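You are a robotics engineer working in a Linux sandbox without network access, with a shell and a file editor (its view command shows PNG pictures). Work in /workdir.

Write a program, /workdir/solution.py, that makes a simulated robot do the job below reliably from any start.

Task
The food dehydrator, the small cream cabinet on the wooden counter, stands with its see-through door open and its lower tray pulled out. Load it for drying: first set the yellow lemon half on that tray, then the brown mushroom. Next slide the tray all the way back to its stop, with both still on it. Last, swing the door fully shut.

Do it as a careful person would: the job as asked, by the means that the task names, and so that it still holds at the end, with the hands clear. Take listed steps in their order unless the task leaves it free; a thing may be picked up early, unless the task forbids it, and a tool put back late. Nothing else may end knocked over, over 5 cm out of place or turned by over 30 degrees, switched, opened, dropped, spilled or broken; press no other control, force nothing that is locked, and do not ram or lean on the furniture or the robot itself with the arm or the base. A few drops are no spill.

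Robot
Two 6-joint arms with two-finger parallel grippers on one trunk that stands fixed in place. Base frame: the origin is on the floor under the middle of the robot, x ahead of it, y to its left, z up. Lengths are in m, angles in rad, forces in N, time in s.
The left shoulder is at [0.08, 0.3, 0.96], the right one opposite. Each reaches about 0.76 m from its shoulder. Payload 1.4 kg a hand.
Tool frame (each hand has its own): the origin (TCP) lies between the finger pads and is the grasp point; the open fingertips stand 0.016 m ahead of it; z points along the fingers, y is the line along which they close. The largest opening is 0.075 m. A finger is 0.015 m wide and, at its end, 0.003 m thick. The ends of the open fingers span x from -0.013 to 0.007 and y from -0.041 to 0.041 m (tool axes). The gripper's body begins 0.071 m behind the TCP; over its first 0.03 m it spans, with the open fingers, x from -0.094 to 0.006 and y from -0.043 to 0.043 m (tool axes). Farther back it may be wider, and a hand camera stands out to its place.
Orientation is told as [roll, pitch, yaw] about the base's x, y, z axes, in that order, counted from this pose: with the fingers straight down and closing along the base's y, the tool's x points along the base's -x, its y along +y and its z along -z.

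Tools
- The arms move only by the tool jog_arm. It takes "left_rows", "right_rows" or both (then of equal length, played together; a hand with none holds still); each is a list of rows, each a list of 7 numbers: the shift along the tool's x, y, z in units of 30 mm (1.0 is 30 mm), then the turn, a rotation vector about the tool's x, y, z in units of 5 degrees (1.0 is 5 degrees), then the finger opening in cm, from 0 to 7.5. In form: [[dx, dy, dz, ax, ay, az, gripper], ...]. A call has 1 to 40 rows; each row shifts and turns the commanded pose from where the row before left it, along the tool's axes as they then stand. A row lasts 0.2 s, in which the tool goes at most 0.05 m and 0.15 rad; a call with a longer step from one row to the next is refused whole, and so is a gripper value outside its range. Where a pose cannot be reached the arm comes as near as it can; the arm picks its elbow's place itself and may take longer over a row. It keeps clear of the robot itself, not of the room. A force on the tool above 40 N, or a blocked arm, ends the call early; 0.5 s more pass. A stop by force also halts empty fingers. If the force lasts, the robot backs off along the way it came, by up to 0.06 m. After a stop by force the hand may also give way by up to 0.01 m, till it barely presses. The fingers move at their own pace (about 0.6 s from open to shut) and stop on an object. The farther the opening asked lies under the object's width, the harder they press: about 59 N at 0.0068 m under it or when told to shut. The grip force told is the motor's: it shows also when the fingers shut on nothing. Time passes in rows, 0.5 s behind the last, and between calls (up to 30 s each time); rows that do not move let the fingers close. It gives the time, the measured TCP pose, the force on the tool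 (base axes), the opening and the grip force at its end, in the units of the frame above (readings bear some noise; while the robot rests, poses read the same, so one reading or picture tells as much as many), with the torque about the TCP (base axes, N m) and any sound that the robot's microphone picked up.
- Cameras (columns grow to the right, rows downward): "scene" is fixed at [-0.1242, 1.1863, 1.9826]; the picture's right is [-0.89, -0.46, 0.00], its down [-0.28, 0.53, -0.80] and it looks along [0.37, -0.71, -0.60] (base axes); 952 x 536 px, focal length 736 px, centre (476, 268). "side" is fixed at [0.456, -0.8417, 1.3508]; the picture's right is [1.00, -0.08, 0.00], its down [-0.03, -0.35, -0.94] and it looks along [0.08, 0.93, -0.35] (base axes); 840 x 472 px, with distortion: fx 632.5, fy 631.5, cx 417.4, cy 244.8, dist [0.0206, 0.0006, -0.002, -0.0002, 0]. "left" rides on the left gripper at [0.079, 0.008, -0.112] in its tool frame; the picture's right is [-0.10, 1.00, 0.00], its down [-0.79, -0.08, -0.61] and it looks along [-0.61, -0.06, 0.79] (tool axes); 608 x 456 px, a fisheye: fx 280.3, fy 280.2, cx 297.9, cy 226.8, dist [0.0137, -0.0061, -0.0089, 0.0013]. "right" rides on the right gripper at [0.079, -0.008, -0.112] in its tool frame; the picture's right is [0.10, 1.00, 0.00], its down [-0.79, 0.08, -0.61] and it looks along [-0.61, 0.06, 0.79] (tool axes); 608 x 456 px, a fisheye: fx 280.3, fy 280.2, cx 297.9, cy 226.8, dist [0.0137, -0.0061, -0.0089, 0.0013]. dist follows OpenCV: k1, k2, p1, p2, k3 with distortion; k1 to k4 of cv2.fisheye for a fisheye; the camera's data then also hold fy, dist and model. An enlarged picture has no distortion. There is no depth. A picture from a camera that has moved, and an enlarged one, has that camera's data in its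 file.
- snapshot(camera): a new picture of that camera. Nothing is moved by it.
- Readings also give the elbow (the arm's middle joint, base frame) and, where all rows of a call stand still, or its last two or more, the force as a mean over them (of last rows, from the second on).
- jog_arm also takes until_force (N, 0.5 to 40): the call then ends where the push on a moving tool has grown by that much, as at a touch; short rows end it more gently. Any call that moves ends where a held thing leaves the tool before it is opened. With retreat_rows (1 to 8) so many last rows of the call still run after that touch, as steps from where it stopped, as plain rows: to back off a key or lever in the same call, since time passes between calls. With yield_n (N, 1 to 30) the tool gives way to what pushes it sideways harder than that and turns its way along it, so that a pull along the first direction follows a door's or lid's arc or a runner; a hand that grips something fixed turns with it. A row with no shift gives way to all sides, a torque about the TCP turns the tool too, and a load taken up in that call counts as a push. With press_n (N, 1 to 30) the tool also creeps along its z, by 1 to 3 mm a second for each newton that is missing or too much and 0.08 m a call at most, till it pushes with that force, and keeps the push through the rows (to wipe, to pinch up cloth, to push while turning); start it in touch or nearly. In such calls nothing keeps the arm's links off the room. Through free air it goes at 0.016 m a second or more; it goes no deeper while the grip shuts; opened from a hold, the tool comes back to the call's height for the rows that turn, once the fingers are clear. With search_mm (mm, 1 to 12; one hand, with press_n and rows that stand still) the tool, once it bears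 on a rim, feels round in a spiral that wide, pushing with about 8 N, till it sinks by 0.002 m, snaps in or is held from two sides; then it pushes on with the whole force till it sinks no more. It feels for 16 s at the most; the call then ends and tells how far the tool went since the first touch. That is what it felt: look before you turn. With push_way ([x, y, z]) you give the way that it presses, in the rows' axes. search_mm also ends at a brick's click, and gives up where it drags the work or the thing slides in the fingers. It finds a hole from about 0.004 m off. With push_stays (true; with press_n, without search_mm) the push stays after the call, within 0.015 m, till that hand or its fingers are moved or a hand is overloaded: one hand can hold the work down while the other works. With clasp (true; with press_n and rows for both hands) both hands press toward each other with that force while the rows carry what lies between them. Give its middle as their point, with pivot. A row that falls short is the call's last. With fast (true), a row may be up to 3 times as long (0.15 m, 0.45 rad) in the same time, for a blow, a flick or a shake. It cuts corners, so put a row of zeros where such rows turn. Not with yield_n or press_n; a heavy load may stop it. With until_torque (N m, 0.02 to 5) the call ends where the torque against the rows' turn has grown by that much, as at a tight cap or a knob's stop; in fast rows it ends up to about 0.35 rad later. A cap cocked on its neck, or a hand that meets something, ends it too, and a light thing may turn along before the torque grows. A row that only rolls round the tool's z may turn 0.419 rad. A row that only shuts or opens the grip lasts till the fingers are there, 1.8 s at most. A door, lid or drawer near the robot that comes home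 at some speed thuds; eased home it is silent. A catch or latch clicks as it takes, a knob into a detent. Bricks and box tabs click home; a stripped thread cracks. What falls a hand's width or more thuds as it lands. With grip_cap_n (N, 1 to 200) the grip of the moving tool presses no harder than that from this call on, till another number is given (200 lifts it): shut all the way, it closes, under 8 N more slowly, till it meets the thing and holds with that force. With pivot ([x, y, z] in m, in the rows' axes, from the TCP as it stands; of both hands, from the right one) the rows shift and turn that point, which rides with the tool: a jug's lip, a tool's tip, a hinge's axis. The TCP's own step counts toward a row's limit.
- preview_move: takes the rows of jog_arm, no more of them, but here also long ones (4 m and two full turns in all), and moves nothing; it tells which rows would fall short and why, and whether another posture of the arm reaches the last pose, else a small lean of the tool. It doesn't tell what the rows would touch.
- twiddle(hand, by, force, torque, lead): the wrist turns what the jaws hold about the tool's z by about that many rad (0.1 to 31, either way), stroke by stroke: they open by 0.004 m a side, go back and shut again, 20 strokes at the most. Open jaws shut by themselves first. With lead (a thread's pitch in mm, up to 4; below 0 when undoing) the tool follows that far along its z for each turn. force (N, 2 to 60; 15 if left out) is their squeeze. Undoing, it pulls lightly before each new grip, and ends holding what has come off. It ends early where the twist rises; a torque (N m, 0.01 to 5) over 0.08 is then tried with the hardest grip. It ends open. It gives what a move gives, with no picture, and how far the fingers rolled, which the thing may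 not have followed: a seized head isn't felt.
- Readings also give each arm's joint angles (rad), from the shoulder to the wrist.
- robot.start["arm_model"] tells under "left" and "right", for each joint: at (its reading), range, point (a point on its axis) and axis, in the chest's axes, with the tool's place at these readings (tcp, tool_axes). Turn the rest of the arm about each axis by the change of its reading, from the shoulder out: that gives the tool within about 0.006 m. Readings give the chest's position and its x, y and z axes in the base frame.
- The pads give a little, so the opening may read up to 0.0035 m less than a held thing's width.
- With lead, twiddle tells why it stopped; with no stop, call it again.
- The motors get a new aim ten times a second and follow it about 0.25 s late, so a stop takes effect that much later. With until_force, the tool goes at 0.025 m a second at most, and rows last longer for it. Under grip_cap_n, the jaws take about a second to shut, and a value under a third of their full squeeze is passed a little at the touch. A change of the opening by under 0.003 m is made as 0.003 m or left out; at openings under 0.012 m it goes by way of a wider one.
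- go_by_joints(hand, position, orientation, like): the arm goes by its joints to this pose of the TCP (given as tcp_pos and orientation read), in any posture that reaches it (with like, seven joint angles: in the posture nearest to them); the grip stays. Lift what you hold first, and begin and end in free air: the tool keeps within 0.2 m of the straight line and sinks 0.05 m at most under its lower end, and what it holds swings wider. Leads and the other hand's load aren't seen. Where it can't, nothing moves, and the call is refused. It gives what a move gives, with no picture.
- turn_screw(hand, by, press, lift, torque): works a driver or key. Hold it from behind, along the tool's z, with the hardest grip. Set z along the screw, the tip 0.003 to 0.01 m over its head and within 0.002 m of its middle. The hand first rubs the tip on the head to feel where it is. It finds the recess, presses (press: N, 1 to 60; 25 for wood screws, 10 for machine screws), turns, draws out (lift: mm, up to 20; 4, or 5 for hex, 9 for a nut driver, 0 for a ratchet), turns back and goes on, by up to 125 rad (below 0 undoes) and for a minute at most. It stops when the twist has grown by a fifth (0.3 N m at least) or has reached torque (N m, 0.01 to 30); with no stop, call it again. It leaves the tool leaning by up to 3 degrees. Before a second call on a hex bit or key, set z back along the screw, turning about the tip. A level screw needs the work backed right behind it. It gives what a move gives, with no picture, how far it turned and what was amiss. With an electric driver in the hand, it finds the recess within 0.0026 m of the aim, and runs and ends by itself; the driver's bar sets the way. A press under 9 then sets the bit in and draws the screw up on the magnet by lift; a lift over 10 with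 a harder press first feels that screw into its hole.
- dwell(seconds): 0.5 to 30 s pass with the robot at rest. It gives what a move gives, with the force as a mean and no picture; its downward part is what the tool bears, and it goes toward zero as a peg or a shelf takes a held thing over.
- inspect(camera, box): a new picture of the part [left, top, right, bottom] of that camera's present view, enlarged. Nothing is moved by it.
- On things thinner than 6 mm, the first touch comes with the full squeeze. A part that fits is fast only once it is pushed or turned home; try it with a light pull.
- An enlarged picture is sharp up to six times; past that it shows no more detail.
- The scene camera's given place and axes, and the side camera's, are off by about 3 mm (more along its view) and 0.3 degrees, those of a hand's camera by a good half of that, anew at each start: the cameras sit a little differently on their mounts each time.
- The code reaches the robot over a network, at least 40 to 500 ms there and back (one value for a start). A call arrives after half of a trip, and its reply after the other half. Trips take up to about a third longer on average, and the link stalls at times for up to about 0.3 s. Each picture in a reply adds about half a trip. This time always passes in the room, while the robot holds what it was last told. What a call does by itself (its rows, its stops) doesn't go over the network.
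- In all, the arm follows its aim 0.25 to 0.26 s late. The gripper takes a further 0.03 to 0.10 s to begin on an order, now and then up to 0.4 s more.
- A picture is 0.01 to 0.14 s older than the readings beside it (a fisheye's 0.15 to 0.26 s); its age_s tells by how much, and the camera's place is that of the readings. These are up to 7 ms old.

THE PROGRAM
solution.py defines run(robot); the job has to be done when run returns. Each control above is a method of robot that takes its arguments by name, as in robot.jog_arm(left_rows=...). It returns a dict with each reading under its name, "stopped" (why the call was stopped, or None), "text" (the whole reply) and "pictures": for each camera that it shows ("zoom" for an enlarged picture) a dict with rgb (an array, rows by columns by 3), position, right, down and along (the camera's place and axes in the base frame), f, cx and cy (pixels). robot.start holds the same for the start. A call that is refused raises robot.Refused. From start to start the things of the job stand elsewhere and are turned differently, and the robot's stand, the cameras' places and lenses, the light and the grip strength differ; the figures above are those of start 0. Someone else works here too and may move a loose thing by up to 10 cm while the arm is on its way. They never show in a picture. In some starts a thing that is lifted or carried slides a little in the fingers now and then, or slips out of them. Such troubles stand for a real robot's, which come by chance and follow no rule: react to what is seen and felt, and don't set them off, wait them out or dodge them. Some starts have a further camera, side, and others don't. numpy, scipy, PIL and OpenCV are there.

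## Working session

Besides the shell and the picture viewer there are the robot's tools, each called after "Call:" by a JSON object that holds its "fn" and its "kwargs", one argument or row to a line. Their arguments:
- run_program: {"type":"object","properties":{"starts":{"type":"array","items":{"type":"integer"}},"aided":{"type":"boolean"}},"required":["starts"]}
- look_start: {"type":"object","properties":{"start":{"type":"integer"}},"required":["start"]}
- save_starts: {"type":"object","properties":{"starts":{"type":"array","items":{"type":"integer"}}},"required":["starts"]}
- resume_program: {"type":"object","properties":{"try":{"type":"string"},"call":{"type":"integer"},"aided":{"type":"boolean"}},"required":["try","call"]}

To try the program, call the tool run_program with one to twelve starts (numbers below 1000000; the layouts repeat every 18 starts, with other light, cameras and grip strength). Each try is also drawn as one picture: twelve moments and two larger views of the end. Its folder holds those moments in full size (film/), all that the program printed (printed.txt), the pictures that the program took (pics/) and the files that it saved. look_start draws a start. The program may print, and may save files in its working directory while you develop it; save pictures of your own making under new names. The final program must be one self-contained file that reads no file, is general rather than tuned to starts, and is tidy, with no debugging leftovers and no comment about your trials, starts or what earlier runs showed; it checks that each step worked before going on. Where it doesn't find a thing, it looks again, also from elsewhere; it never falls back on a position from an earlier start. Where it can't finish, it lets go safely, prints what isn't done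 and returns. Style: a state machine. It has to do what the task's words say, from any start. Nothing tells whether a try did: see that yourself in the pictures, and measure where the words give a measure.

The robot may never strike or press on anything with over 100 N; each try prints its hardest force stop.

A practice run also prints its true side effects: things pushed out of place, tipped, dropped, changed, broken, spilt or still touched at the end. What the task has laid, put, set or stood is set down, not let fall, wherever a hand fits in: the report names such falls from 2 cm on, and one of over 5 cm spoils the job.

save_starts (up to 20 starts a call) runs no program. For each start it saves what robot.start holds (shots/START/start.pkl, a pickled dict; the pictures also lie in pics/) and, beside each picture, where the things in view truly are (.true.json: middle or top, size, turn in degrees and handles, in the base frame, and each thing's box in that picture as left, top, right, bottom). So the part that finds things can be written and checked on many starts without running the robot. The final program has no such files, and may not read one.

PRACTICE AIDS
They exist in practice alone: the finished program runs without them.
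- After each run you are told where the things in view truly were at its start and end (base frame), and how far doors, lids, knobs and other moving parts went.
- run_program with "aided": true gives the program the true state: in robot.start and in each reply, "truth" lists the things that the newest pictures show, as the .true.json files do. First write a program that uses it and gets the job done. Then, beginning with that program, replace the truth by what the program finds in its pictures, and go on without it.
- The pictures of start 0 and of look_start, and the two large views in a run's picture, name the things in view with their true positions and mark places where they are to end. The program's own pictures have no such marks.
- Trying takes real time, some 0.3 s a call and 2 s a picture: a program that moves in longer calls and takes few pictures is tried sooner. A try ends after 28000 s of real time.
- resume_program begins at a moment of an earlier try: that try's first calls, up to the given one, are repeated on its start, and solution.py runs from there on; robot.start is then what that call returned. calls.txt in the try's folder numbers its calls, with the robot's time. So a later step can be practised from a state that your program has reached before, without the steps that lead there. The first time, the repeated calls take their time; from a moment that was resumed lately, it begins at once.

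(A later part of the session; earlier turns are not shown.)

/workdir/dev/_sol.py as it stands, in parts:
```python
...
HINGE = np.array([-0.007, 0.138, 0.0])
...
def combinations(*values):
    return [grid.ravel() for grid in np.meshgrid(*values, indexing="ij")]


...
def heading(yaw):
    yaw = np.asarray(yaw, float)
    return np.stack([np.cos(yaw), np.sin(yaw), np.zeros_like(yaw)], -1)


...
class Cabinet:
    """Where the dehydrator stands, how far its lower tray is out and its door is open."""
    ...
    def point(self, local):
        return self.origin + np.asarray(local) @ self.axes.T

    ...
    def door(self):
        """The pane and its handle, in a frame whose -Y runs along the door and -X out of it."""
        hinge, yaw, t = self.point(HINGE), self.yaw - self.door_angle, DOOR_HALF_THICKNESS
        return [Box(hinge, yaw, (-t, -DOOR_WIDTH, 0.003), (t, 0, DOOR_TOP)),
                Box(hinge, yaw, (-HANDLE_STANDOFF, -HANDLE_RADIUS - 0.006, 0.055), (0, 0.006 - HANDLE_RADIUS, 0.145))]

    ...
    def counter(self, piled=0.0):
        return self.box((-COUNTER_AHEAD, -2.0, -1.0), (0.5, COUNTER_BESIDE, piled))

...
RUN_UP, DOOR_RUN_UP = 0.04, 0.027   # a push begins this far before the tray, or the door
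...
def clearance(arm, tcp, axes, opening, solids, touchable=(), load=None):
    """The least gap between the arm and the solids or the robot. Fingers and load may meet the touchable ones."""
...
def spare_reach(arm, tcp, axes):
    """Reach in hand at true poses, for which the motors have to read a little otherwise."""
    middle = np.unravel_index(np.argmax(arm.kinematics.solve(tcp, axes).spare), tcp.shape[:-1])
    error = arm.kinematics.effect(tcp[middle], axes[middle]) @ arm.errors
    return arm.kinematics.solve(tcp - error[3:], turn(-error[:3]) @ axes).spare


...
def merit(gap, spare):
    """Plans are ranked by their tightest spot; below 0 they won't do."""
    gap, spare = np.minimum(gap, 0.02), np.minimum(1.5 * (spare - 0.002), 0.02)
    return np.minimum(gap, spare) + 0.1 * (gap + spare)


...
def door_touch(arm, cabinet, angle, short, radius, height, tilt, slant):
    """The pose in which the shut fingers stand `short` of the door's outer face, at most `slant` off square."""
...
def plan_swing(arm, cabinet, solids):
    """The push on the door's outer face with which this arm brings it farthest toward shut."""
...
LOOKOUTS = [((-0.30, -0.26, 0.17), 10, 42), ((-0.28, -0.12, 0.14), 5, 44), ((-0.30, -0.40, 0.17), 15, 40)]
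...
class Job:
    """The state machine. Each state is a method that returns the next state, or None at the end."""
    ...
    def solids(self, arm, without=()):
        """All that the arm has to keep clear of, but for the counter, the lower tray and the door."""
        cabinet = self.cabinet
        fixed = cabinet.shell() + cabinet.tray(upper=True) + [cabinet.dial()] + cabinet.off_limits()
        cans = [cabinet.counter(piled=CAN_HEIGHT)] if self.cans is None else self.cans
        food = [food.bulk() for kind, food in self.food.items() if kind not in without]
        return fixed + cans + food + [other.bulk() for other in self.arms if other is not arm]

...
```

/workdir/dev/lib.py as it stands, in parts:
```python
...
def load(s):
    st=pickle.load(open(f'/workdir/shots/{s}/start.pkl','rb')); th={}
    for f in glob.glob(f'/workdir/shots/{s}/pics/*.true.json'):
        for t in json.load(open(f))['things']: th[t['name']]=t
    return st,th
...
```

```bash
cd /workdir/dev; grep -v "follow\|sight_cab" ../runs/066_start5031/dev.txt | tail -14 | cut -c1-120; cat > t_swing3.py <<'E'
from lib import *
import _sol
class R: 
    class Refused(Exception): pass
st,th=load(0); R.start=st
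seen=set()
for s in range(18):
    _,t=load(s); o=tuple((np.array(t['dehydrator door']['pivot'])-HINGE).round(3)[:2]); seen.add(o)
print(sorted(seen))
job=Job(R); job.cans=[]
for o in [(0.67,0.13),(0.67,-0.07),(0.72,0.13),(0.77,0.13),(0.77,-0.07),(0.695,0.097)]:
    out=[]
    for yaw in (-14,-8,-4,0,8):
        cab=Cabinet(np.array([*o,0.9]),np.radians(yaw),0.0,np.radians(110)); job.cabinet=cab
        job.right.readings.update(right_tcp_pos=cab.point(LOOKOUTS[1][0]),right_orientation=[0,-0.76,0.1])
        sw=[plan_swing(a,cab,job.solids(a)+[cab.counter()]) for a in job.arms]
        out.append(' '.join(f'{w.arm.hand[0]}{np.degrees(w.end_angle):.0f}/{len(w.poses)}' for w in sw))
    print(o,' | '.join(out))
E
python3 t_swing3.py
```

```text
    refine_cabinet #119 [695.5  96.4 898.7] -7.8 share 0.79
check_door t=409.9 mt None
    find_door #123 108.5 true None
swing_door t=409.9 mt None
    shut #124 l 15.0 w 0.0 f 0.0
check_door t=491.6 mt None
    find_door #133 30.5 true None
swing_door t=491.6 mt None
    shut #134 l 15.0 w 0.0 f 0.1
    ! 138 {'heard': 'click'}
    press #147 reached 6.6
check_door t=536.1 mt None
    find_door #153 0.5 true None
end 536.1
[(np.float64(0.67), np.float64(-0.02)), (np.float64(0.67), np.float64(0.03)), (np.float64(0.67), np.float64(0.08)), (np.float64(0.72), np.float64(-0.07)), (np.float64(0.72), np.float64(-0.02)), (np.float64(0.72), np.float64(0.03)), (np.float64(0.72), np.float64(0.13)), (np.float64(0.77), np.float64(-0.02))]
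(0.67, 0.13) l0/0 r0/0 | l0/0 r0/0 | l29/16 r0/0 | l0/21 r0/0 | l0/21 r0/0
(0.67, -0.07) l0/21 r0/0 | l0/21 r0/0 | l0/21 r0/0 | l0/21 r0/0 | l29/16 r0/0
(0.72, 0.13) l0/0 r0/0 | l0/0 r0/0 | l0/0 r0/0 | l0/21 r0/0 | l0/21 r0/0
(0.77, 0.13) l0/0 r0/0 | l0/0 r0/0 | l0/0 r0/0 | l0/21 r0/0 | l29/16 r0/0
(0.77, -0.07) l29/16 r0/0 | l29/16 r0/0 | l29/16 r0/0 | l29/16 r0/0 | l29/16 r0/0
(0.695, 0.097) l0/0 r0/0 | l0/0 r0/0 | l0/21 r0/0 | l0/21 r0/0 | l0/21 r0/0
```

```bash
cd /workdir/dev; cat > t_swing4.py <<'E'
from lib import *
class R: 
    class Refused(Exception): pass
st,th=load(0); R.start=st
job=Job(R); job.cans=[]; arm=job.left
for o,yaw in [((0.72,0.13),0),((0.72,0.13),-4),((0.695,0.097),-8),((0.72,0.13),-14)]:
    cab=Cabinet(np.array([*o,0.9]),np.radians(yaw),0.0,np.radians(110)); job.cabinet=cab
    job.right.readings.update(right_tcp_pos=cab.point(LOOKOUTS[1][0]),right_orientation=[0,-0.76,0.1])
    solids=job.solids(arm)+[cab.counter()]
    op=combinations(np.arange(0.1,0.235,0.022),[0.115,0.14,0.165],np.radians([30,42,55,68,80]),np.radians([30,42,54,66]))
    G=[];S=[]
    for ang,short in [(110,DOOR_RUN_UP)]+[(a,0) for a in range(110,20,-6)]:
        ang=np.radians(ang); tcp,axes=door_touch(arm,cab,ang,short,*op); pane,handle=replace(cab,door_angle=ang).door()
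        G.append([clearance(arm,tcp,axes,0.0,[handle],[pane]),clearance(arm,tcp-0.008*heading(cab.yaw-ang),axes,0.0,solids)]); S.append(spare_reach(arm,tcp,axes)-0.005)
    G=np.array(G);S=np.array(S); m=merit(G.min(1),S).min(0); print(o,yaw)
    for k in np.argsort(-m)[:4]: print('  ',op[0][k].round(3),op[1][k],np.degrees(op[2][k]).round(),np.degrees(op[3][k]).round(),'merit',(m[k]*1000).round(1),'door',(G[:,0,k].min()*1000).round(),'solids',(G[:,1,k].min()*1000).round(),'spare',(S[:,k].min()*1000).round(),S[:,k].argmin())
E
python3 t_swing4.py
```

```text
(0.72, 0.13) 0
   0.21 0.165 68.0 54.0 merit 24.0 door 22.0 solids 28.0 spare 28.0 0
   0.122 0.165 80.0 54.0 merit 24.0 door 21.0 solids 23.0 spare 30.0 0
   0.21 0.165 55.0 66.0 merit 24.0 door 22.0 solids 22.0 spare 30.0 15
   0.144 0.165 80.0 54.0 merit 24.0 door 21.0 solids 25.0 spare 27.0 0
(0.72, 0.13) -4
   0.21 0.165 68.0 66.0 merit 20.4 door 20.0 solids 17.0 spare 49.0 0
   0.21 0.165 80.0 66.0 merit 16.4 door 13.0 solids 19.0 spare 31.0 0
   0.21 0.165 55.0 66.0 merit 12.1 door 22.0 solids 9.0 spare 13.0 0
   0.21 0.14 55.0 66.0 merit 8.5 door 6.0 solids 9.0 spare 28.0 0
(0.695, 0.097) -8
   0.21 0.165 68.0 66.0 merit 20.1 door 20.0 solids 16.0 spare 48.0 0
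   0.21 0.165 80.0 66.0 merit 16.4 door 13.0 solids 20.0 spare 27.0 0
   0.21 0.165 55.0 66.0 merit 12.7 door 22.0 solids 10.0 spare 15.0 0
   0.188 0.165 55.0 66.0 merit 9.5 door 16.0 solids 23.0 spare 7.0 0
(0.72, 0.13) -14
   0.122 0.115 80.0 66.0 merit -8.1 door -4.0 solids -2.0 spare -3.0 0
   0.166 0.115 80.0 66.0 merit -8.5 door -10.0 solids 13.0 spare 2.0 0
   0.144 0.115 80.0 66.0 merit -10.9 door -12.0 solids 0.0 spare 1.0 0
   0.188 0.115 80.0 66.0 merit -11.6 door -12.0 solids 6.0 spare -0.0 0
```

```bash
cd /workdir/dev; ls; wc -l src/*; grep -n "30, 42, 54" -r src
```

```text
_sol.py
a.png
base.py
cam.py
ed.py
ed1.py
fin.py
fitdims.py
lib.py
m_end.py
m_pics.py
m_scene0.png
m_scene1.png
m_scene2.png
m_side0.png
m_side1.png
m_side2.png
mk.sh
mk_replay.py
mont.py
rep.sh
replay.py
smoke.py
solution_v5_clean.py
src
src_v1
src_v2
src_v3
src_v4
src_v5
src_v6
summ.py
t1.py
t_119.py
t_body.py
t_body2.py
t_cab.py
t_col.py
t_col2.py
t_door.py
t_edge.py
t_grasp.py
t_grip.py
t_grip2.py
t_hand.py
t_hyst.py
t_lag.py
t_lag2.py
t_lay.py
t_lift.py
t_lift2.py
t_map.py
t_moved.py
t_noside.py
t_plan.py
t_plan2.py
t_press.py
t_prof.py
t_push.py
t_room.py
t_sag.py
t_short.py
t_shut.py
t_slips.py
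t_spot.py
t_spot2.py
t_spot3.py
t_spot4.py
t_swing.py
t_swing2.py
t_swing3.py
t_swing4.py
t_take.py
t_things.py
t_tray.py
t_tray2.py
t_tray3.py
x_body.py
x_dev.py
x_grip.py
x_hyst.py
x_jaw.py
x_jaw2.py
x_moved.py
x_noside.py
x_tip.py
x_touch.py
  187 src/00_head.py
  102 src/10_arm.py
  144 src/20_view.py
  206 src/30_cabinet.py
  248 src/40_things.py
  204 src/50_control.py
  293 src/60_plan.py
  355 src/80_job.py
 1739 total
src/60_plan.py:275:                           np.radians([55, 68, 80]), np.radians([30, 42, 54]))
```

```bash
cd /workdir/dev; cat src/60_plan.py
```

```text
# ------------------------------------------------------------------ planning

FINGER_COUNT = 2 * len(FINGER_BALLS)
HAND_COUNT = FINGER_COUNT + len(BODY_BALLS) + len(CAMERA_BALLS) + 2     # with the wrist and the knuckle
USUAL_TILT = np.radians(55)
CARRY_HEIGHT, CARRY_INSET = 0.04, 0.11      # a load travels no higher over the counter, and no nearer its edge
HOVER = 0.028                       # a load waits this high over the tray
RUN_UP, DOOR_RUN_UP = 0.04, 0.027   # a push begins this far before the tray, or the door
PUSH_OPENING = 0.005
HAND_OVER = np.radians(25)          # an arm that can't shut the door leaves it at least this wide


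@dataclass(frozen=True, eq=False)
class Load:
    """Food in the hand. All is in the tool frame; `plumb` was upright while the food still rested."""
    kind: Kind
    middle: np.ndarray
    axis: np.ndarray
    plumb: np.ndarray

    @classmethod
    def of(cls, food, pose):
        tcp, axes = pose
        return cls(food.kind, (food.middle - tcp) @ axes, food.axis @ axes, UP @ axes)

    def at(self, pose):
        tcp, axes = pose
        return Food(self.kind, tcp + axes @ self.middle, axes @ self.axis)

    @property
    def level_tilt(self):
        """The hand's tilt at which the food lies as it lay."""
        return np.arctan2(-self.plumb[0], -self.plumb[2])

    def points(self):
        kind = self.kind
        side = unit(np.cross(self.axis, [0.01, 1.0, 0.0]))
        ring = heading(np.arange(8) * np.pi / 4)[:, :2] @ np.stack([side, np.cross(self.axis, side)])
        rims = [(kind.stand, 0.0), *kind.profile[[0, 6, -1]]]
        return self.middle + np.vstack([r * ring + (z - kind.middle) * self.axis for r, z in rims])


def clearance(arm, tcp, axes, opening, solids, touchable=(), load=None):
    """The least gap between the arm and the solids or the robot. Fingers and load may meet the touchable ones."""
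    centres, radii = arm.kinematics.balls(tcp, axes, opening)
    gaps = [(solid.distance(centres[..., FINGER_COUNT:, :]) - radii[FINGER_COUNT:]).min(-1) for solid in touchable]
    gaps += [(part.distance(centres[..., :HAND_COUNT, :]) - radii[:HAND_COUNT]).min(-1) for part in arm.kinematics.body]
    if load:
        points = tcp[..., None, :] + load.points() @ np.swapaxes(axes, -1, -2)
        centres, radii = np.concatenate([centres, points], -2), np.concatenate([radii, np.zeros(points.shape[-2])])
    gaps += [(solid.distance(centres) - radii).min(-1) for solid in solids]
    return np.min(gaps, 0)


def spare_reach(arm, tcp, axes):
    """Reach in hand at true poses, for which the motors have to read a little otherwise."""
    middle = np.unravel_index(np.argmax(arm.kinematics.solve(tcp, axes).spare), tcp.shape[:-1])
    error = arm.kinematics.effect(tcp[middle], axes[middle]) @ arm.errors
    return arm.kinematics.solve(tcp - error[3:], turn(-error[:3]) @ axes).spare


def plan_path(arm, goal, cabinet, solids, load=None, margin=0.03):
    """A smooth way to the goal pose that touches nothing. A load is kept level, low and off the counter's edge."""
    (tcp, axes), (to_tcp, to_axes), opening = arm.pose(), goal, arm.width
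    solids = solids + [cabinet.counter()] + cabinet.tray() + cabinet.door()
    twist = rotvec(to_axes @ axes.T)
    knots = np.linspace(0, 1, 5)

    def paths(bends, count):
        s = np.linspace(0, 1, count + 1)
        blend = np.stack([np.interp(s, knots, e) for e in np.eye(len(knots))[1:-1]], 1)
        bend = blend @ bends
        twists = turn(bend[..., 3:].reshape(-1, 3)).reshape(bend.shape[:2] + (3, 3))
        return tcp + s[:, None] * (to_tcp - tcp) + bend[..., :3], twists @ turn(s[:, None] * twist) @ axes

    def costs(bends):
        p, r = paths(bends, 24)
        gap = clearance(arm, p, r, opening, solids, load=load)
        spare = arm.kinematics.solve(p, r).spare
        reach_wanted = np.minimum(0.015, np.linspace(spare[0, 0], spare[0, -1], p.shape[1]))
        steps = np.linalg.norm(np.diff(p, axis=1), axis=-1) + 0.08 * np.linalg.norm(np.diff(r, axis=1), axis=(-2, -1))
        nearness = np.maximum(1 - gap / margin, 0)
        danger = 12 * nearness ** 3 + 100 * np.maximum(nearness - 0.6, 0) + 1500 * np.maximum(reach_wanted - spare, 0)
        if load:
            x, _, z = np.moveaxis(cabinet.local(p + r @ load.middle), -1, 0)
            danger += np.maximum((z - load.kind.middle) / CARRY_HEIGHT - 1, 0) ** 2
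            danger += 8 * np.maximum(1 - (x + COUNTER_AHEAD) / CARRY_INSET, 0) ** 2
        return np.sum((steps + 0.004) * (1 + np.maximum(danger[:, 1:], danger[:, :-1])), 1) + 3 * np.sum(steps ** 2, 1)

    spread = np.array([0.06, 0.06, 0.06] + ([0.0, 0.0, 0.25] if load else [0.25] * 3))
    best = np.zeros((1, 3, 6))
    for scale in (1.0, 1.0, 0.6, 0.4, 0.3, 0.2, 0.15, 0.1):
        noise = 0.7 * (RANDOM.normal(size=(100, 3, 6)) + RANDOM.normal(size=(100, 1, 6))) * spread * scale
        tries = np.concatenate([best, best[RANDOM.integers(len(best), size=100)] + noise])
        best = tries[np.argsort(costs(tries))[:6]]
    p, r = (a[0] for a in paths(best[:1], 48))
    gap = clearance(arm, p, r, opening, solids, load=load)
    if gap.min() < min(0.004, gap[0] - 0.002, gap[-1] - 0.002):
        raise Blocked(f"no free way for the {arm.hand} arm")
    return list(zip(p[12::12], r[12::12])) if not load else list(zip(p[6::6], r[6::6]))


def bearing(arm, point):
    offset = point - arm.kinematics.base
    return np.arctan2(offset[..., 1], offset[..., 0])


def merit(gap, spare):
    """Plans are ranked by their tightest spot; below 0 they won't do."""
    gap, spare = np.minimum(gap, 0.02), np.minimum(1.5 * (spare - 0.002), 0.02)
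    return np.minimum(gap, spare) + 0.1 * (gap + spare)


def stroke(tcp, axes, way, count):
    """Poses along a straight way from each pose; the first index runs along the way."""
    line = tcp + np.linspace(0, 1, count)[:, None, None] * way
    return line, np.broadcast_to(axes, line.shape + (3,))


def grasp_pose(food, axes, pad):
    kind = food.kind
    return food.middle + (kind.grip_height - kind.middle) * food.axis - axes @ pad, axes


class Grasp(NamedTuple):
    axes: np.ndarray
    pad: np.ndarray
    approach: np.ndarray            # from the grasp back to where the last, straight stretch begins
    load: Load
    merit: float
    worth: float                    # the merit less what is awkward about it

    def pose(self, food):
        return grasp_pose(food, self.axes, self.pad)


def plan_grasps(arm, food, support, solids, tried):
    """For each tilt of the hand, the best way to take the food, with the hand's camera looking on.

    `tried` holds the hand's axes at earlier goes; other ones are preferred.
    """
    grasps = []
    swing, slope = combinations(np.radians(np.arange(-60, 61, 7.5)), np.radians([20, 45, 70, 90]))
    yaw = bearing(arm, food.middle) + swing
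    approach = 0.055 * (np.sin(slope)[:, None] * UP - np.cos(slope)[:, None] * heading(yaw))
    for tilt, pad in product(np.radians(np.arange(20, 66, 2.5)), food.kind.pads):
        tcp, axes = grasp_pose(food, tool_axes(yaw, tilt), pad)
        line, along = stroke(tcp, axes, approach, 5)
        load = Load.of(Food.resting(food.kind, food.foot), (tcp[0], axes[0]))
        gap = np.minimum(clearance(arm, line, along, food.kind.release, solids, [support]).min(0),
                         clearance(arm, line[2:], along[2:], food.kind.width, solids, load=load).min(0))
        eye = tcp + axes @ CAMERA_IN_TOOL
        gap = np.minimum(gap, 1.5 * (eye[:, 2] - food.foot[2] - 0.003))
        merits = merit(gap, spare_reach(arm, line, along).min(0))
        sight = stroke(eye, axes, 0.75 * (food.middle - eye), 6)[0][1:]
        hidden = np.clip(0.015 - np.min([solid.distance(sight) for solid in solids], (0, 1)), 0, 0.025)
        repeats = sum(np.exp(-20 * np.sum((axes - earlier) ** 2, (1, 2))) for earlier in tried)
        worth = merits - (0.004 * abs(tilt - USUAL_TILT) + 0.003 * np.abs(swing) + 0.002 * np.abs(slope - 0.9)
                          + 0.6 * pad[2] + 0.02 * (axes[:, :, 1] @ food.axis) ** 2 + 0.35 * hidden + 0.003 * repeats)
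        k = np.argmax(worth)
        grasps.append(Grasp(axes[k], pad, approach[k], Load.of(food, (tcp[k], axes[k])), merits[k], worth[k]))
    return grasps


def plan_lift(arm, load, approach, solids):
    """The poses that lift the load: straight up if there is room, else more or less back the way the hand came."""
    tcp, axes = shifted(arm.pose(), 0.008 * UP)
    back = np.linspace(0, 1, 4)
    ways = np.outer(back, 0.6 * approach) + np.outer(1 - back, 0.024 * UP)
    line, along = stroke(tcp, axes, ways, 4)
    room = np.minimum(clearance(arm, line, along, arm.width, solids, load=load), spare_reach(arm, line, along) + 0.01)
    way = ways[np.argmax(np.minimum(room[1:], 0.012).sum(0) - 0.001 * back)]
    return [(tcp, axes), (tcp + way, axes)]


def resting_pose(load, spot, axes):
    """The pose in which the load just touches the surface at the spot."""
    return spot + load.kind.depth(axes @ load.axis)[..., None] * UP - axes @ load.middle, axes


class Placing(NamedTuple):
    spot: np.ndarray
    axes: np.ndarray
    merit: float


def placing_options(arm, load, cabinet, solids, leans=(0.0,)):
    """All ways to set the load on the tray: spots, hand poses and merits."""
    inset = 0.04
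    x, y, swing, lean = combinations(np.arange(cabinet.tray_front + inset, -0.01, 0.017),
                                     np.linspace(inset - TRAY_HALF_WIDTH, TRAY_HALF_WIDTH - inset, 10),
                                     np.radians([-24, -12, 0, 12, 24]), leans)
    spots = cabinet.point(np.stack([x, y, np.full_like(x, TRAY_MESH)], 1))
    tcp, axes = resting_pose(load, spots, tool_axes(bearing(arm, spots) + swing, load.level_tilt + lean))
    line, along = stroke(tcp, axes, HOVER * UP, 2)
    gap = clearance(arm, line, along, load.kind.release, solids, cabinet.tray(), load).min(0)

    def within_rim(x, y):
        return np.minimum(TRAY_HALF_WIDTH - np.abs(y), x - cabinet.tray_front)

    fingers = cabinet.local(arm.kinematics.balls(tcp, axes, load.kind.release)[0][:, :FINGER_COUNT])
    finger_gap = np.where(fingers[..., 2] < TRAY_RIM + 0.008, within_rim(fingers[..., 0], fingers[..., 1]) - 0.006, 1.0)
    score = merit(np.minimum(gap, finger_gap.min(1)), spare_reach(arm, line, along).min(0))
    score += 0.15 * np.minimum(within_rim(x, y) - 0.06, 0) - 0.003 * np.abs(swing)
    return spots, tcp, axes, score - 0.008 * np.abs(lean) / load.kind.may_lean


def plan_placing(arm, load, cabinet, solids, next_kind=None):
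    """The best place on the tray, which leaves room for the thing that comes next."""
    kind = load.kind
    spots, _, axes, score = placing_options(arm, load, cabinet, solids, kind.may_lean * np.array([-0.5, 0, 0.5, 1]))
    if next_kind:
        sample = Food.resting(next_kind, np.zeros(3))
        next_load = Load.of(sample, grasp_pose(sample, tool_axes(0.0, USUAL_TILT), next_kind.pads[0]))
        later_spots, tcp, later_axes, later = placing_options(arm, next_load, cabinet, solids)
        best = np.argsort(-later)[:60]
        centres, radii = arm.kinematics.balls(tcp[best], later_axes[best], next_kind.release)
        for spot in np.unique(spots, axis=0):
            gap = np.minimum((Food.resting(kind, spot).bulk().distance(centres) - radii).min(1),
                             np.linalg.norm(later_spots[best] - spot, axis=1) - kind.radius - next_kind.radius)
            here = np.all(spots == spot, 1)
            left = np.minimum(later[best], 1.2 * gap).max()
            score[here] = 0.7 * np.minimum(score[here], left) + 0.15 * (score[here] + left)
    k = np.argmax(score)
    return Placing(spots[k], axes[k], score[k])


def touch_pose(point, inward, axes, opening):
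    """The pose in which the fingertips meet, about this point, an upright face that is pushed `inward`."""
    corners = tip_corners(opening) @ np.swapaxes(axes, -1, -2)
    middle = corners.mean(-2)
    lead = np.sum((corners - middle[..., None, :]) * inward[..., None, :], -1).max(-1, keepdims=True)
    return point - middle - lead * inward, axes


def plan_push(arm, cabinet, solids):
    """The pose that ends the push on the tray's front rim.

    One fingertip stands over the other, so that one of them meets the thin rim flat on. The wrist
    is as nearly behind them as can be, or it would give way.
    """
    side, tilt, roll, yaw = combinations([-0.095, -0.075, -0.06, 0.06, 0.075], np.radians([70, 74, 78, 82]),
                                         np.radians([-90, 90]), np.radians(np.arange(-20, 41, 5)))
    rim = cabinet.point([TRAY_HOME, 0, (TRAY_BOTTOM + TRAY_RIM) / 2]) + side[:, None] * cabinet.axes[:, 1]
    inward = cabinet.axes[:, 0]
    tcp, axes = touch_pose(rim, inward, tool_axes(cabinet.yaw + yaw, tilt, roll), PUSH_OPENING)
    line, along = stroke(tcp + 0.005 * inward, axes, -(cabinet.tray_out + RUN_UP) * inward, 12)
    gap = clearance(arm, line, along, PUSH_OPENING, solids).min(0)
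    lever = np.linalg.norm(np.cross(axes @ WRIST_IN_TOOL, inward), axis=-1)
    k = np.argmax(merit(gap + 0.006, spare_reach(arm, line, along).min(0)) - 0.2 * lever - 0.03 * np.abs(side))
    return tcp[k], axes[k]


def door_touch(arm, cabinet, angle, short, radius, height, tilt, slant):
    """The pose in which the shut fingers stand `short` of the door's outer face, at most `slant` off square."""
    inward = cabinet.yaw - angle
    point = (cabinet.point(HINGE) + np.multiply.outer(radius, heading(inward - np.pi / 2))
             + np.multiply.outer(height, UP) - (DOOR_HALF_THICKNESS + short) * heading(inward))
    yaw = np.clip(bearing(arm, point), inward - slant, inward + slant)
    return touch_pose(point, heading(inward), tool_axes(yaw, tilt), 0.0)


class Swing(NamedTuple):
    arm: Arm
    poses: list                     # from clear of the door to where this arm leaves it
    end_angle: float
    merit: float


def plan_swing(arm, cabinet, solids):
    """The push on the door's outer face with which this arm brings it farthest toward shut."""
    options = combinations(np.arange(0.1, 0.235, 0.022), [0.115, 0.14, 0.165],
                           np.radians([55, 68, 80]), np.radians([30, 42, 54]))
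    count = int(cabinet.door_angle / np.radians(6)) + 2
    angles = np.array([cabinet.door_angle, *np.linspace(cabinet.door_angle, 0, count)])
    stations = list(zip(angles, [DOOR_RUN_UP] + [0.0] * count))
    merits = []
    for angle, short in stations:
        tcp, axes = door_touch(arm, cabinet, angle, short, *options)
        pane, handle = replace(cabinet, door_angle=angle).door()
        gap = np.minimum(clearance(arm, tcp, axes, 0.0, [handle], [pane]),
                         clearance(arm, tcp - 0.008 * heading(cabinet.yaw - angle), axes, 0.0, solids))
        merits.append(merit(gap, spare_reach(arm, tcp, axes) - 0.005))
    merits = np.minimum.accumulate(merits, 0)
    radius = options[0]
    fits = (merits > 0.008) & ((angles[:, None] > HAND_OVER) | (radius > 0.17))
    last = np.where(fits[-1], len(angles) - 1, np.sum(fits & (angles[:, None] > HAND_OVER), 0) - 1)
    score = np.where(last > 1, merits[last, np.arange(len(last))] + 0.1 * radius - 0.2 * angles[last], -1.0)
    k = np.argmax(score)
    poses = [door_touch(arm, cabinet, *station, *(values[k] for values in options)) for station in stations]
    return Swing(arm, poses[:last[k] + 1], angles[last[k]], score[k])
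```

```bash
cd /workdir/dev; cat src/80_job.py; cat t_swing3.py
```

```text
# ------------------------------------------------------------------ the job

FOOD = (LEMON, MUSHROOM)            # in the order in which they go on the tray
# Where the hands wait and look from: a place in the cabinet's frame, then heading and tilt in degrees.
LOOKOUTS = [((-0.30, -0.26, 0.17), 10, 42), ((-0.28, -0.12, 0.14), 5, 44), ((-0.30, -0.40, 0.17), 15, 40)]
INTO_CABINET = 1                    # the lookout that shows the whole tray when it is in
LEFT_LOOKOUT = ((-0.34, 0.22, 0.17), -20, 45)
LOADING_TRAVEL = 0.08               # the tray has to be out this far to be loaded
KNUCKLE_FORCE = 15.0                # squeeze of the empty fingers while they push
MOST_VISITS = 20                    # to any one state


class Job:
    """The state machine. Each state is a method that returns the next state, or None at the end."""

    def __init__(self, robot):
        self.robot = robot
        readings = dict(robot.start)
        self.arms = self.left, self.right = [Arm(robot, hand, readings) for hand in ("left", "right")]
        self.watching = [name for name in robot.start["pictures"] if name in FIXED_CAMERAS]
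        self.cameras = {}           # fixed cameras: name -> (whole view, its small turn and shift)
        self.cabinet = self.cans = None
        self.food = {}              # kind -> where it lies, as long as it could be in an arm's way
        self.on_tray = dict.fromkeys(FOOD, False)
        self.lookout = self.vain_looks = self.tray_presses = self.door_presses = 0
        self.tried = {kind: [] for kind in FOOD}        # the hand's axes at each go for this food
        self.kind = self.grasp = self.load = self.placing = None
        self.tray_in = self.door_shut = False

    def run(self):
        state, visits = self.locate, Counter()
        while state:
            visits[state] += 1
            if visits[state] > MOST_VISITS:
                state = self.give_up
            try:
                state = state()
            except (Blocked, self.robot.Refused) as trouble:
                print(trouble)
                state = self.recover

    # ---- looking and moving

    def fixed_view(self, picture):
        view = View(picture)
        for arm in self.arms:
            view.block(*arm.balls(), 0.012)
        return view

    def close_ups(self, low, high):
        """Enlarged pictures of a box in the cabinet's frame, from the fixed cameras that see it."""
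        corners = self.cabinet.point(np.stack(combinations(*zip(low, high)), 1))
        views = []
        for name, (whole, error) in self.cameras.items():
            uv = np.clip(whole.project(corners), 0, [whole.width, whole.height])
            if np.ptp(uv, axis=0).min() > 40:
                box = [int(edge) for edge in (*uv.min(0), *uv.max(0))]
                picture = self.robot.inspect(camera=name, box=box)["pictures"]["zoom"]
                views.append(self.fixed_view(moved(picture, turn(error[:3]), picture["position"] + error[3:])))
        return views

    def look(self, arm):
        """Take a hand picture and sight the cabinet in it; returns the view and whether that worked."""
        picture = arm.snapshot()
        view = arm.view(picture)
        if arm is self.right and self.load:
            view.block([self.load.at(arm.pose()).middle], [self.load.kind.radius], 0.004)
        sighted = arm.sight(view, self.cabinet)
        return arm.view(picture), sighted

    def solids(self, arm, without=()):
        """All that the arm has to keep clear of, but for the counter, the lower tray and the door."""
        cabinet = self.cabinet
        fixed = cabinet.shell() + cabinet.tray(upper=True) + [cabinet.dial()] + cabinet.off_limits()
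        cans = [cabinet.counter(piled=CAN_HEIGHT)] if self.cans is None else self.cans
        food = [food.bulk() for kind, food in self.food.items() if kind not in without]
        return fixed + cans + food + [other.bulk() for other in self.arms if other is not arm]

    def move(self, arm, goal, within=0.005):
        load = self.load if arm is self.right else None
        arm.go(plan_path(arm, goal, self.cabinet, self.solids(arm), load), CAREFUL if load else FREE, within)

    def withdraw(self, arm):
        """Bring the hand to where it is out of the way and has a view of the cabinet."""
        spot, yaw, tilt = LEFT_LOOKOUT if arm is self.left else LOOKOUTS[self.lookout % len(LOOKOUTS)]
        goal = self.cabinet.point(spot), tool_axes(self.cabinet.yaw + np.radians(yaw), np.radians(tilt))
        if arm.miss(goal) > 0.03:
            self.move(arm, goal, 0.02)

    def find(self, views, kind):
        """Note where this food is; returns whether it was seen."""
        food, score = find_food(views, self.cabinet, kind, self.cans, self.on_tray[kind])
        if score < 0.4:
            return False
        self.food[kind], self.on_tray[kind] = food, self.cabinet.at_tray_height(food.foot)
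        return True

    def plan_placing(self, load):
        solids = self.solids(self.right, without=[load.kind]) + [self.cabinet.counter()] + self.cabinet.door()
        waiting = [kind for kind in FOOD if kind is not load.kind and not self.on_tray[kind]]
        return plan_placing(self.right, load, self.cabinet, solids, *waiting)

    def spot(self, view, food):
        """Where a hand picture shows the food, or None. If the other food hides it, it is taken to be where it was."""
        for other in self.food.values():
            nearer = np.linalg.norm(other.middle - view.eye) < np.linalg.norm(food.middle - view.eye)
            if nearer and other.kind is not food.kind:
                view.block([other.middle], [other.kind.radius], 0.004)
                if view.shows(view.project(food.kind.outline(food.middle, food.axis, view.eye, 24)[0])).mean() < 0.5:
                    return food
        return spot_food(view, self.cabinet, food)

    def check_load(self, view):
        """See where the food sits in the fingers now, as it may have slid."""
        arm = self.right
        if not arm.holds:
            raise Blocked(f"the {self.kind.name} has slipped out")
        tcp, axes = arm.pose()
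        food = self.spot(view, self.load.at((tcp, axes)))
        if food:
            self.load = replace(self.load, middle=(food.middle - tcp) @ axes)

    # ---- states

    def locate(self):
        """Find the cabinet, near its last place or else anywhere, and its open door."""
        views = [self.fixed_view(self.robot.snapshot(camera=name)["pictures"][name]) if name in FIXED_CAMERAS
                 else self.right.view(self.right.snapshot()) for name in self.watching]
        share = 0.0
        if self.cabinet:
            cabinet, errors, share = refine_cabinet(views, self.cabinet)
        if share < GOOD_FIT:
            like = self.cabinet or Cabinet(np.zeros(3), tray_out=TRAY_TRAVEL - 0.01)
            guess = search_cabinet(views, self.robot.start["chest position"], like)
            cabinet, errors, share = refine_cabinet(views, guess)
        if share >= GOOD_FIT:
            self.cabinet = cabinet
            self.cameras = {name: seen for name, *seen in zip(self.watching, views, errors) if name in FIXED_CAMERAS}
        if not self.cabinet:
            return self.look_around
        if self.tray_in:
            return self.check_door
        views = self.close_ups((-0.3, 0.0, 0.0), (0.0, 0.27, DOOR_TOP))
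        self.cabinet = find_door(views, self.cabinet, DOOR_WIDEST - np.radians(np.arange(40)), bias=0.15)
        return self.survey

    def look_around(self):
        """Raise the right hand close to the chest, so that its camera can help to find the cabinet."""
        arm = self.right
        self.lookout += 1
        spot, axes = arm.kinematics.base + [0.27, 0.06 * (self.lookout % 3), 0.16], tool_axes(0.25, np.radians(42))
        arm.go([(np.array([*arm.pose()[0][:2], spot[2]]), axes), (spot, axes)], FREE, 0.02)
        self.watching = sorted({*self.watching, "right"})
        return self.locate

    def survey(self):
        """Look over the counter and the tray, and choose the next step by what is seen."""
        self.withdraw(self.right)
        view, sighted = self.look(self.right)
        if not sighted:
            return self.look_again
        views = [view] + self.close_ups((-COUNTER_AHEAD, -0.62, 0.0), (0.05, 0.13, 0.05))
        self.cabinet = find_tray(views, self.cabinet)
        self.cans = find_cans(views, self.cabinet)
        seen = [kind for kind in FOOD if self.find(views, kind)]
        self.kind = next((kind for kind in FOOD if not self.on_tray[kind]), None)
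        if len(seen) == len(FOOD):
            self.vain_looks = 0
        elif self.vain_looks < len(LOOKOUTS) or self.kind not in [*seen, None]:
            return self.look_again
        if self.kind:
            return self.approach if self.cabinet.tray_out > LOADING_TRAVEL else self.give_up
        self.tray_in = self.tray_presses > 0 and self.cabinet.tray_out < 0.003 * self.tray_presses
        return self.swing_door if self.tray_in else self.push_tray

    def look_again(self):
        """Go to the next lookout and begin the search anew."""
        self.lookout += 1
        self.vain_looks += 1
        self.withdraw(self.right)
        return self.locate

    def approach(self):
        """Choose a grasp that also allows setting the food down, and bring the open hand before it.

        With each further go at the same food, a tighter spot will do.
        """
        arm, food, cabinet = self.right, self.food[self.kind], self.cabinet
        solids = self.solids(arm, without=[self.kind]) + cabinet.tray() + cabinet.door()
        grasps = plan_grasps(arm, food, cabinet.counter(), solids, self.tried[self.kind])
        self.grasp = max(sorted(grasps, key=lambda grasp: grasp.worth)[-5:],
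                         key=lambda grasp: grasp.worth + min(grasp.merit, self.plan_placing(grasp.load).merit))
        self.tried[self.kind].append(self.grasp.axes)
        if self.grasp.merit < -0.003 * min(len(self.tried[self.kind]), 4):
            print(f"no way to take the {self.kind.name}")
            return self.look_again
        arm.open_to(WIDE_OPEN if self.grasp.merit > 0.013 else self.kind.release)
        self.move(arm, shifted(self.grasp.pose(food), self.grasp.approach))
        return self.close_in

    def close_in(self):
        """Bring the fingers round the food, guided by the hand's camera."""
        arm, approach, planned = self.right, self.grasp.approach, self.food[self.kind]
        food = self.spot(self.look(arm)[0], planned)
        if food is None or np.linalg.norm(food.middle - planned.middle) > 0.02:
            return self.survey
        length = np.linalg.norm(approach)
        for start, within in ((length, 0.005), (0.02, 0.006), (0.02, 0.009)):
            pose = self.grasp.pose(food)
            arm.go([shifted(pose, start * unit(approach))], CAREFUL, 0.01)
            arm.slide(pose, -unit(approach), [-0.45 * start, -0.2 * start, 0.0], CREEP)
            food = self.spot(arm.view(arm.snapshot()), food)
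            if food is None:
                break
            self.food[self.kind] = food
            if np.linalg.norm(self.grasp.pose(food)[0] - arm.pose()[0]) < within:
                return self.take
        arm.follow([shifted(pose, approach)], CAREFUL)
        return self.survey

    def take(self):
        """Grip the food lightly and lift it a little."""
        arm, pose, approach = self.right, self.right.pose(), self.grasp.approach
        if not arm.grip(self.kind):
            arm.open_to(self.kind.release)
            arm.follow([shifted(pose, approach)], CAREFUL)
            return self.survey
        self.load = Load.of(self.food.pop(self.kind), pose)
        arm.follow(plan_lift(arm, self.load, approach, self.solids(arm) + self.cabinet.tray()), CREEP)
        return self.carry

    def carry(self):
        """Bring the food, low over the counter, to just above a free spot on the tray."""
        arm = self.right
        self.check_load(self.look(arm)[0])
        self.placing = self.plan_placing(self.load)
        self.move(arm, shifted(resting_pose(self.load, self.placing.spot, self.placing.axes), HOVER * UP))
        return self.set_down

    def set_down(self):
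        """Lower the food to the tray without pressing it on, which would tip it; let go and lift the hand off."""
        arm = self.right
        self.check_load(self.look(arm)[0])
        pose = resting_pose(self.load, self.placing.spot, self.placing.axes)
        arm.slide(pose, -UP, [-0.016, -0.008], CREEP)
        for _ in range(2):
            arm.aim = arm.reading()
            arm.follow([shifted(pose, 0.001 * UP)], GLIDE)
            if arm.pose()[0][2] < pose[0][2] + 0.004:
                break
        self.food[self.kind], self.load = self.load.at(arm.pose()), None
        self.on_tray[self.kind] = True
        arm.open_to(self.kind.release)
        arm.follow([shifted(pose, HOVER * UP)], CREEP)
        return self.survey

    def push_tray(self):
        """Push the tray by its front rim until it goes no farther. Any jolt may tip the food, so it is met gently."""
        arm, cabinet = self.right, self.cabinet
        inward, travel = cabinet.axes[:, 0], max(cabinet.tray_out, 0.0)
        home = plan_push(arm, cabinet, self.solids(arm, without=FOOD) + [cabinet.counter()] + cabinet.door())
        arm.open_to(PUSH_OPENING)
        self.move(arm, shifted(home, -(travel + RUN_UP) * inward))
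        self.look(arm)
        arm.slide(home, inward, [-travel - 0.022, -travel - 0.011], CREEP)
        try:
            arm.follow([shifted(home, min(0.008 - travel, -0.008) * inward)], EASE)
            for depth in [*np.arange(0.02 - travel, -0.03, 0.06), -0.008]:
                arm.follow([shifted(home, depth * inward)], GLIDE)
                if abs(arm.pose()[0][2] - home[0][2]) > 0.008:
                    raise Blocked("the fingertips have slipped off the tray's rim")
            self.tray_presses += abs(arm.press(home, inward, 0.002 + 0.001 * self.tray_presses)) < 0.012
        except Blocked as trouble:
            print(trouble)
        depth = (arm.pose()[0] - home[0]) @ inward
        self.cabinet, self.food = replace(cabinet, tray_out=max(-depth, 0.0)), {}
        arm.go([shifted(home, (depth - 0.06) * inward)], CAREFUL, 0.01)
        arm.open_to(WIDE_OPEN)
        self.lookout = INTO_CABINET
        self.withdraw(arm)
        return self.locate

    def swing_door(self):
        """Push the door toward shut with the arm that gets it farthest. If no catch takes, all is looked at anew."""
        cabinet = self.cabinet
        swings = [plan_swing(arm, cabinet, self.solids(arm) + [cabinet.counter()]) for arm in self.arms]
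        arm, poses, end_angle, _ = max(swings, key=lambda swing: swing.merit)
        inward = heading(cabinet.yaw - end_angle)
        if len(poses) < 3:
            raise Blocked("no way to push the door")
        arm.shut(KNUCKLE_FORCE)
        self.move(arm, poses[0], 0.01)
        self.look(arm)
        if end_angle > 0:
            arm.follow(poses, CAREFUL)
        else:
            arm.follow(poses[:-1], CAREFUL)
            arm.follow([shifted(poses[-1], -0.008 * inward)], GLIDE)
            self.door_presses += arm.press(poses[-1], inward, 0.003) < OVERRUN
        arm.follow([shifted(poses[-1], -0.04 * inward)], CAREFUL)
        self.cabinet = replace(cabinet, door_angle=end_angle)
        self.withdraw(arm)
        return self.check_door if end_angle > 0 or arm.clicks else self.locate

    def check_door(self):
        """See how far the door stands open. If its catch wasn't heard, it is pressed once more."""
        views = [self.look(arm)[0] for arm in self.arms] + self.close_ups((-0.2, -0.15, 0.0), (0.0, 0.15, DOOR_TOP))
        self.cabinet = find_door(views, self.cabinet, np.arange(0, DOOR_WIDEST, np.radians(0.5)))
        for arm in self.arms:
            self.withdraw(arm)
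        latched = self.left.clicks or self.right.clicks or self.door_presses > 1
        self.door_shut = bool(latched) and self.cabinet.door_angle < np.radians(1.2)
        return None if self.door_shut else self.swing_door

    def recover(self):
        """After a stop or a slip, go on from what is left."""
        arm = self.right
        if self.cabinet is None:
            return self.give_up
        if self.tray_in:
            return self.locate
        if self.load:
            arm.follow([shifted(arm.pose(), 0.012 * UP)], CREEP)
            if arm.holds:
                return self.carry
            self.load = None
            arm.open_to(self.kind.release)
        return self.survey

    def give_up(self):
        """Set down what is held, take the hands away and tell what is left undone."""
        arm = self.right
        with suppress(Blocked):
            if self.load and arm.holds:
                foot = self.load.at(arm.pose()).foot
                over_tray = self.cabinet.tray()[0].hides(foot, foot - UP)
                drop = self.cabinet.local(foot)[2] - over_tray * TRAY_MESH
                arm.follow([shifted(arm.pose(), -drop * UP)], CREEP)
        with suppress(Blocked):
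            if self.load:
                self.load = None
                arm.open_to(WIDE_OPEN)
                arm.follow([shifted(arm.pose(), HOVER * UP)], CREEP)
        for arm in self.arms if self.cabinet else []:
            with suppress(Blocked):
                self.withdraw(arm)
        steps = {f"{kind.name} on the tray": self.on_tray[kind] for kind in FOOD}
        steps.update({"tray slid in": self.tray_in, "door shut": self.door_shut})
        print("Not done:", ", ".join(step for step, done in steps.items() if not done))


def run(robot):
    Job(robot).run()
from lib import *
import _sol
class R: 
    class Refused(Exception): pass
st,th=load(0); R.start=st
seen=set()
for s in range(18):
    _,t=load(s); o=tuple((np.array(t['dehydrator door']['pivot'])-HINGE).round(3)[:2]); seen.add(o)
print(sorted(seen))
job=Job(R); job.cans=[]
for o in [(0.67,0.13),(0.67,-0.07),(0.72,0.13),(0.77,0.13),(0.77,-0.07),(0.695,0.097)]:
    out=[]
    for yaw in (-14,-8,-4,0,8):
        cab=Cabinet(np.array([*o,0.9]),np.radians(yaw),0.0,np.radians(110)); job.cabinet=cab
        job.right.readings.update(right_tcp_pos=cab.point(LOOKOUTS[1][0]),right_orientation=[0,-0.76,0.1])
        sw=[plan_swing(a,cab,job.solids(a)+[cab.counter()]) for a in job.arms]
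        out.append(' '.join(f'{w.arm.hand[0]}{np.degrees(w.end_angle):.0f}/{len(w.poses)}' for w in sw))
    print(o,' | '.join(out))
```

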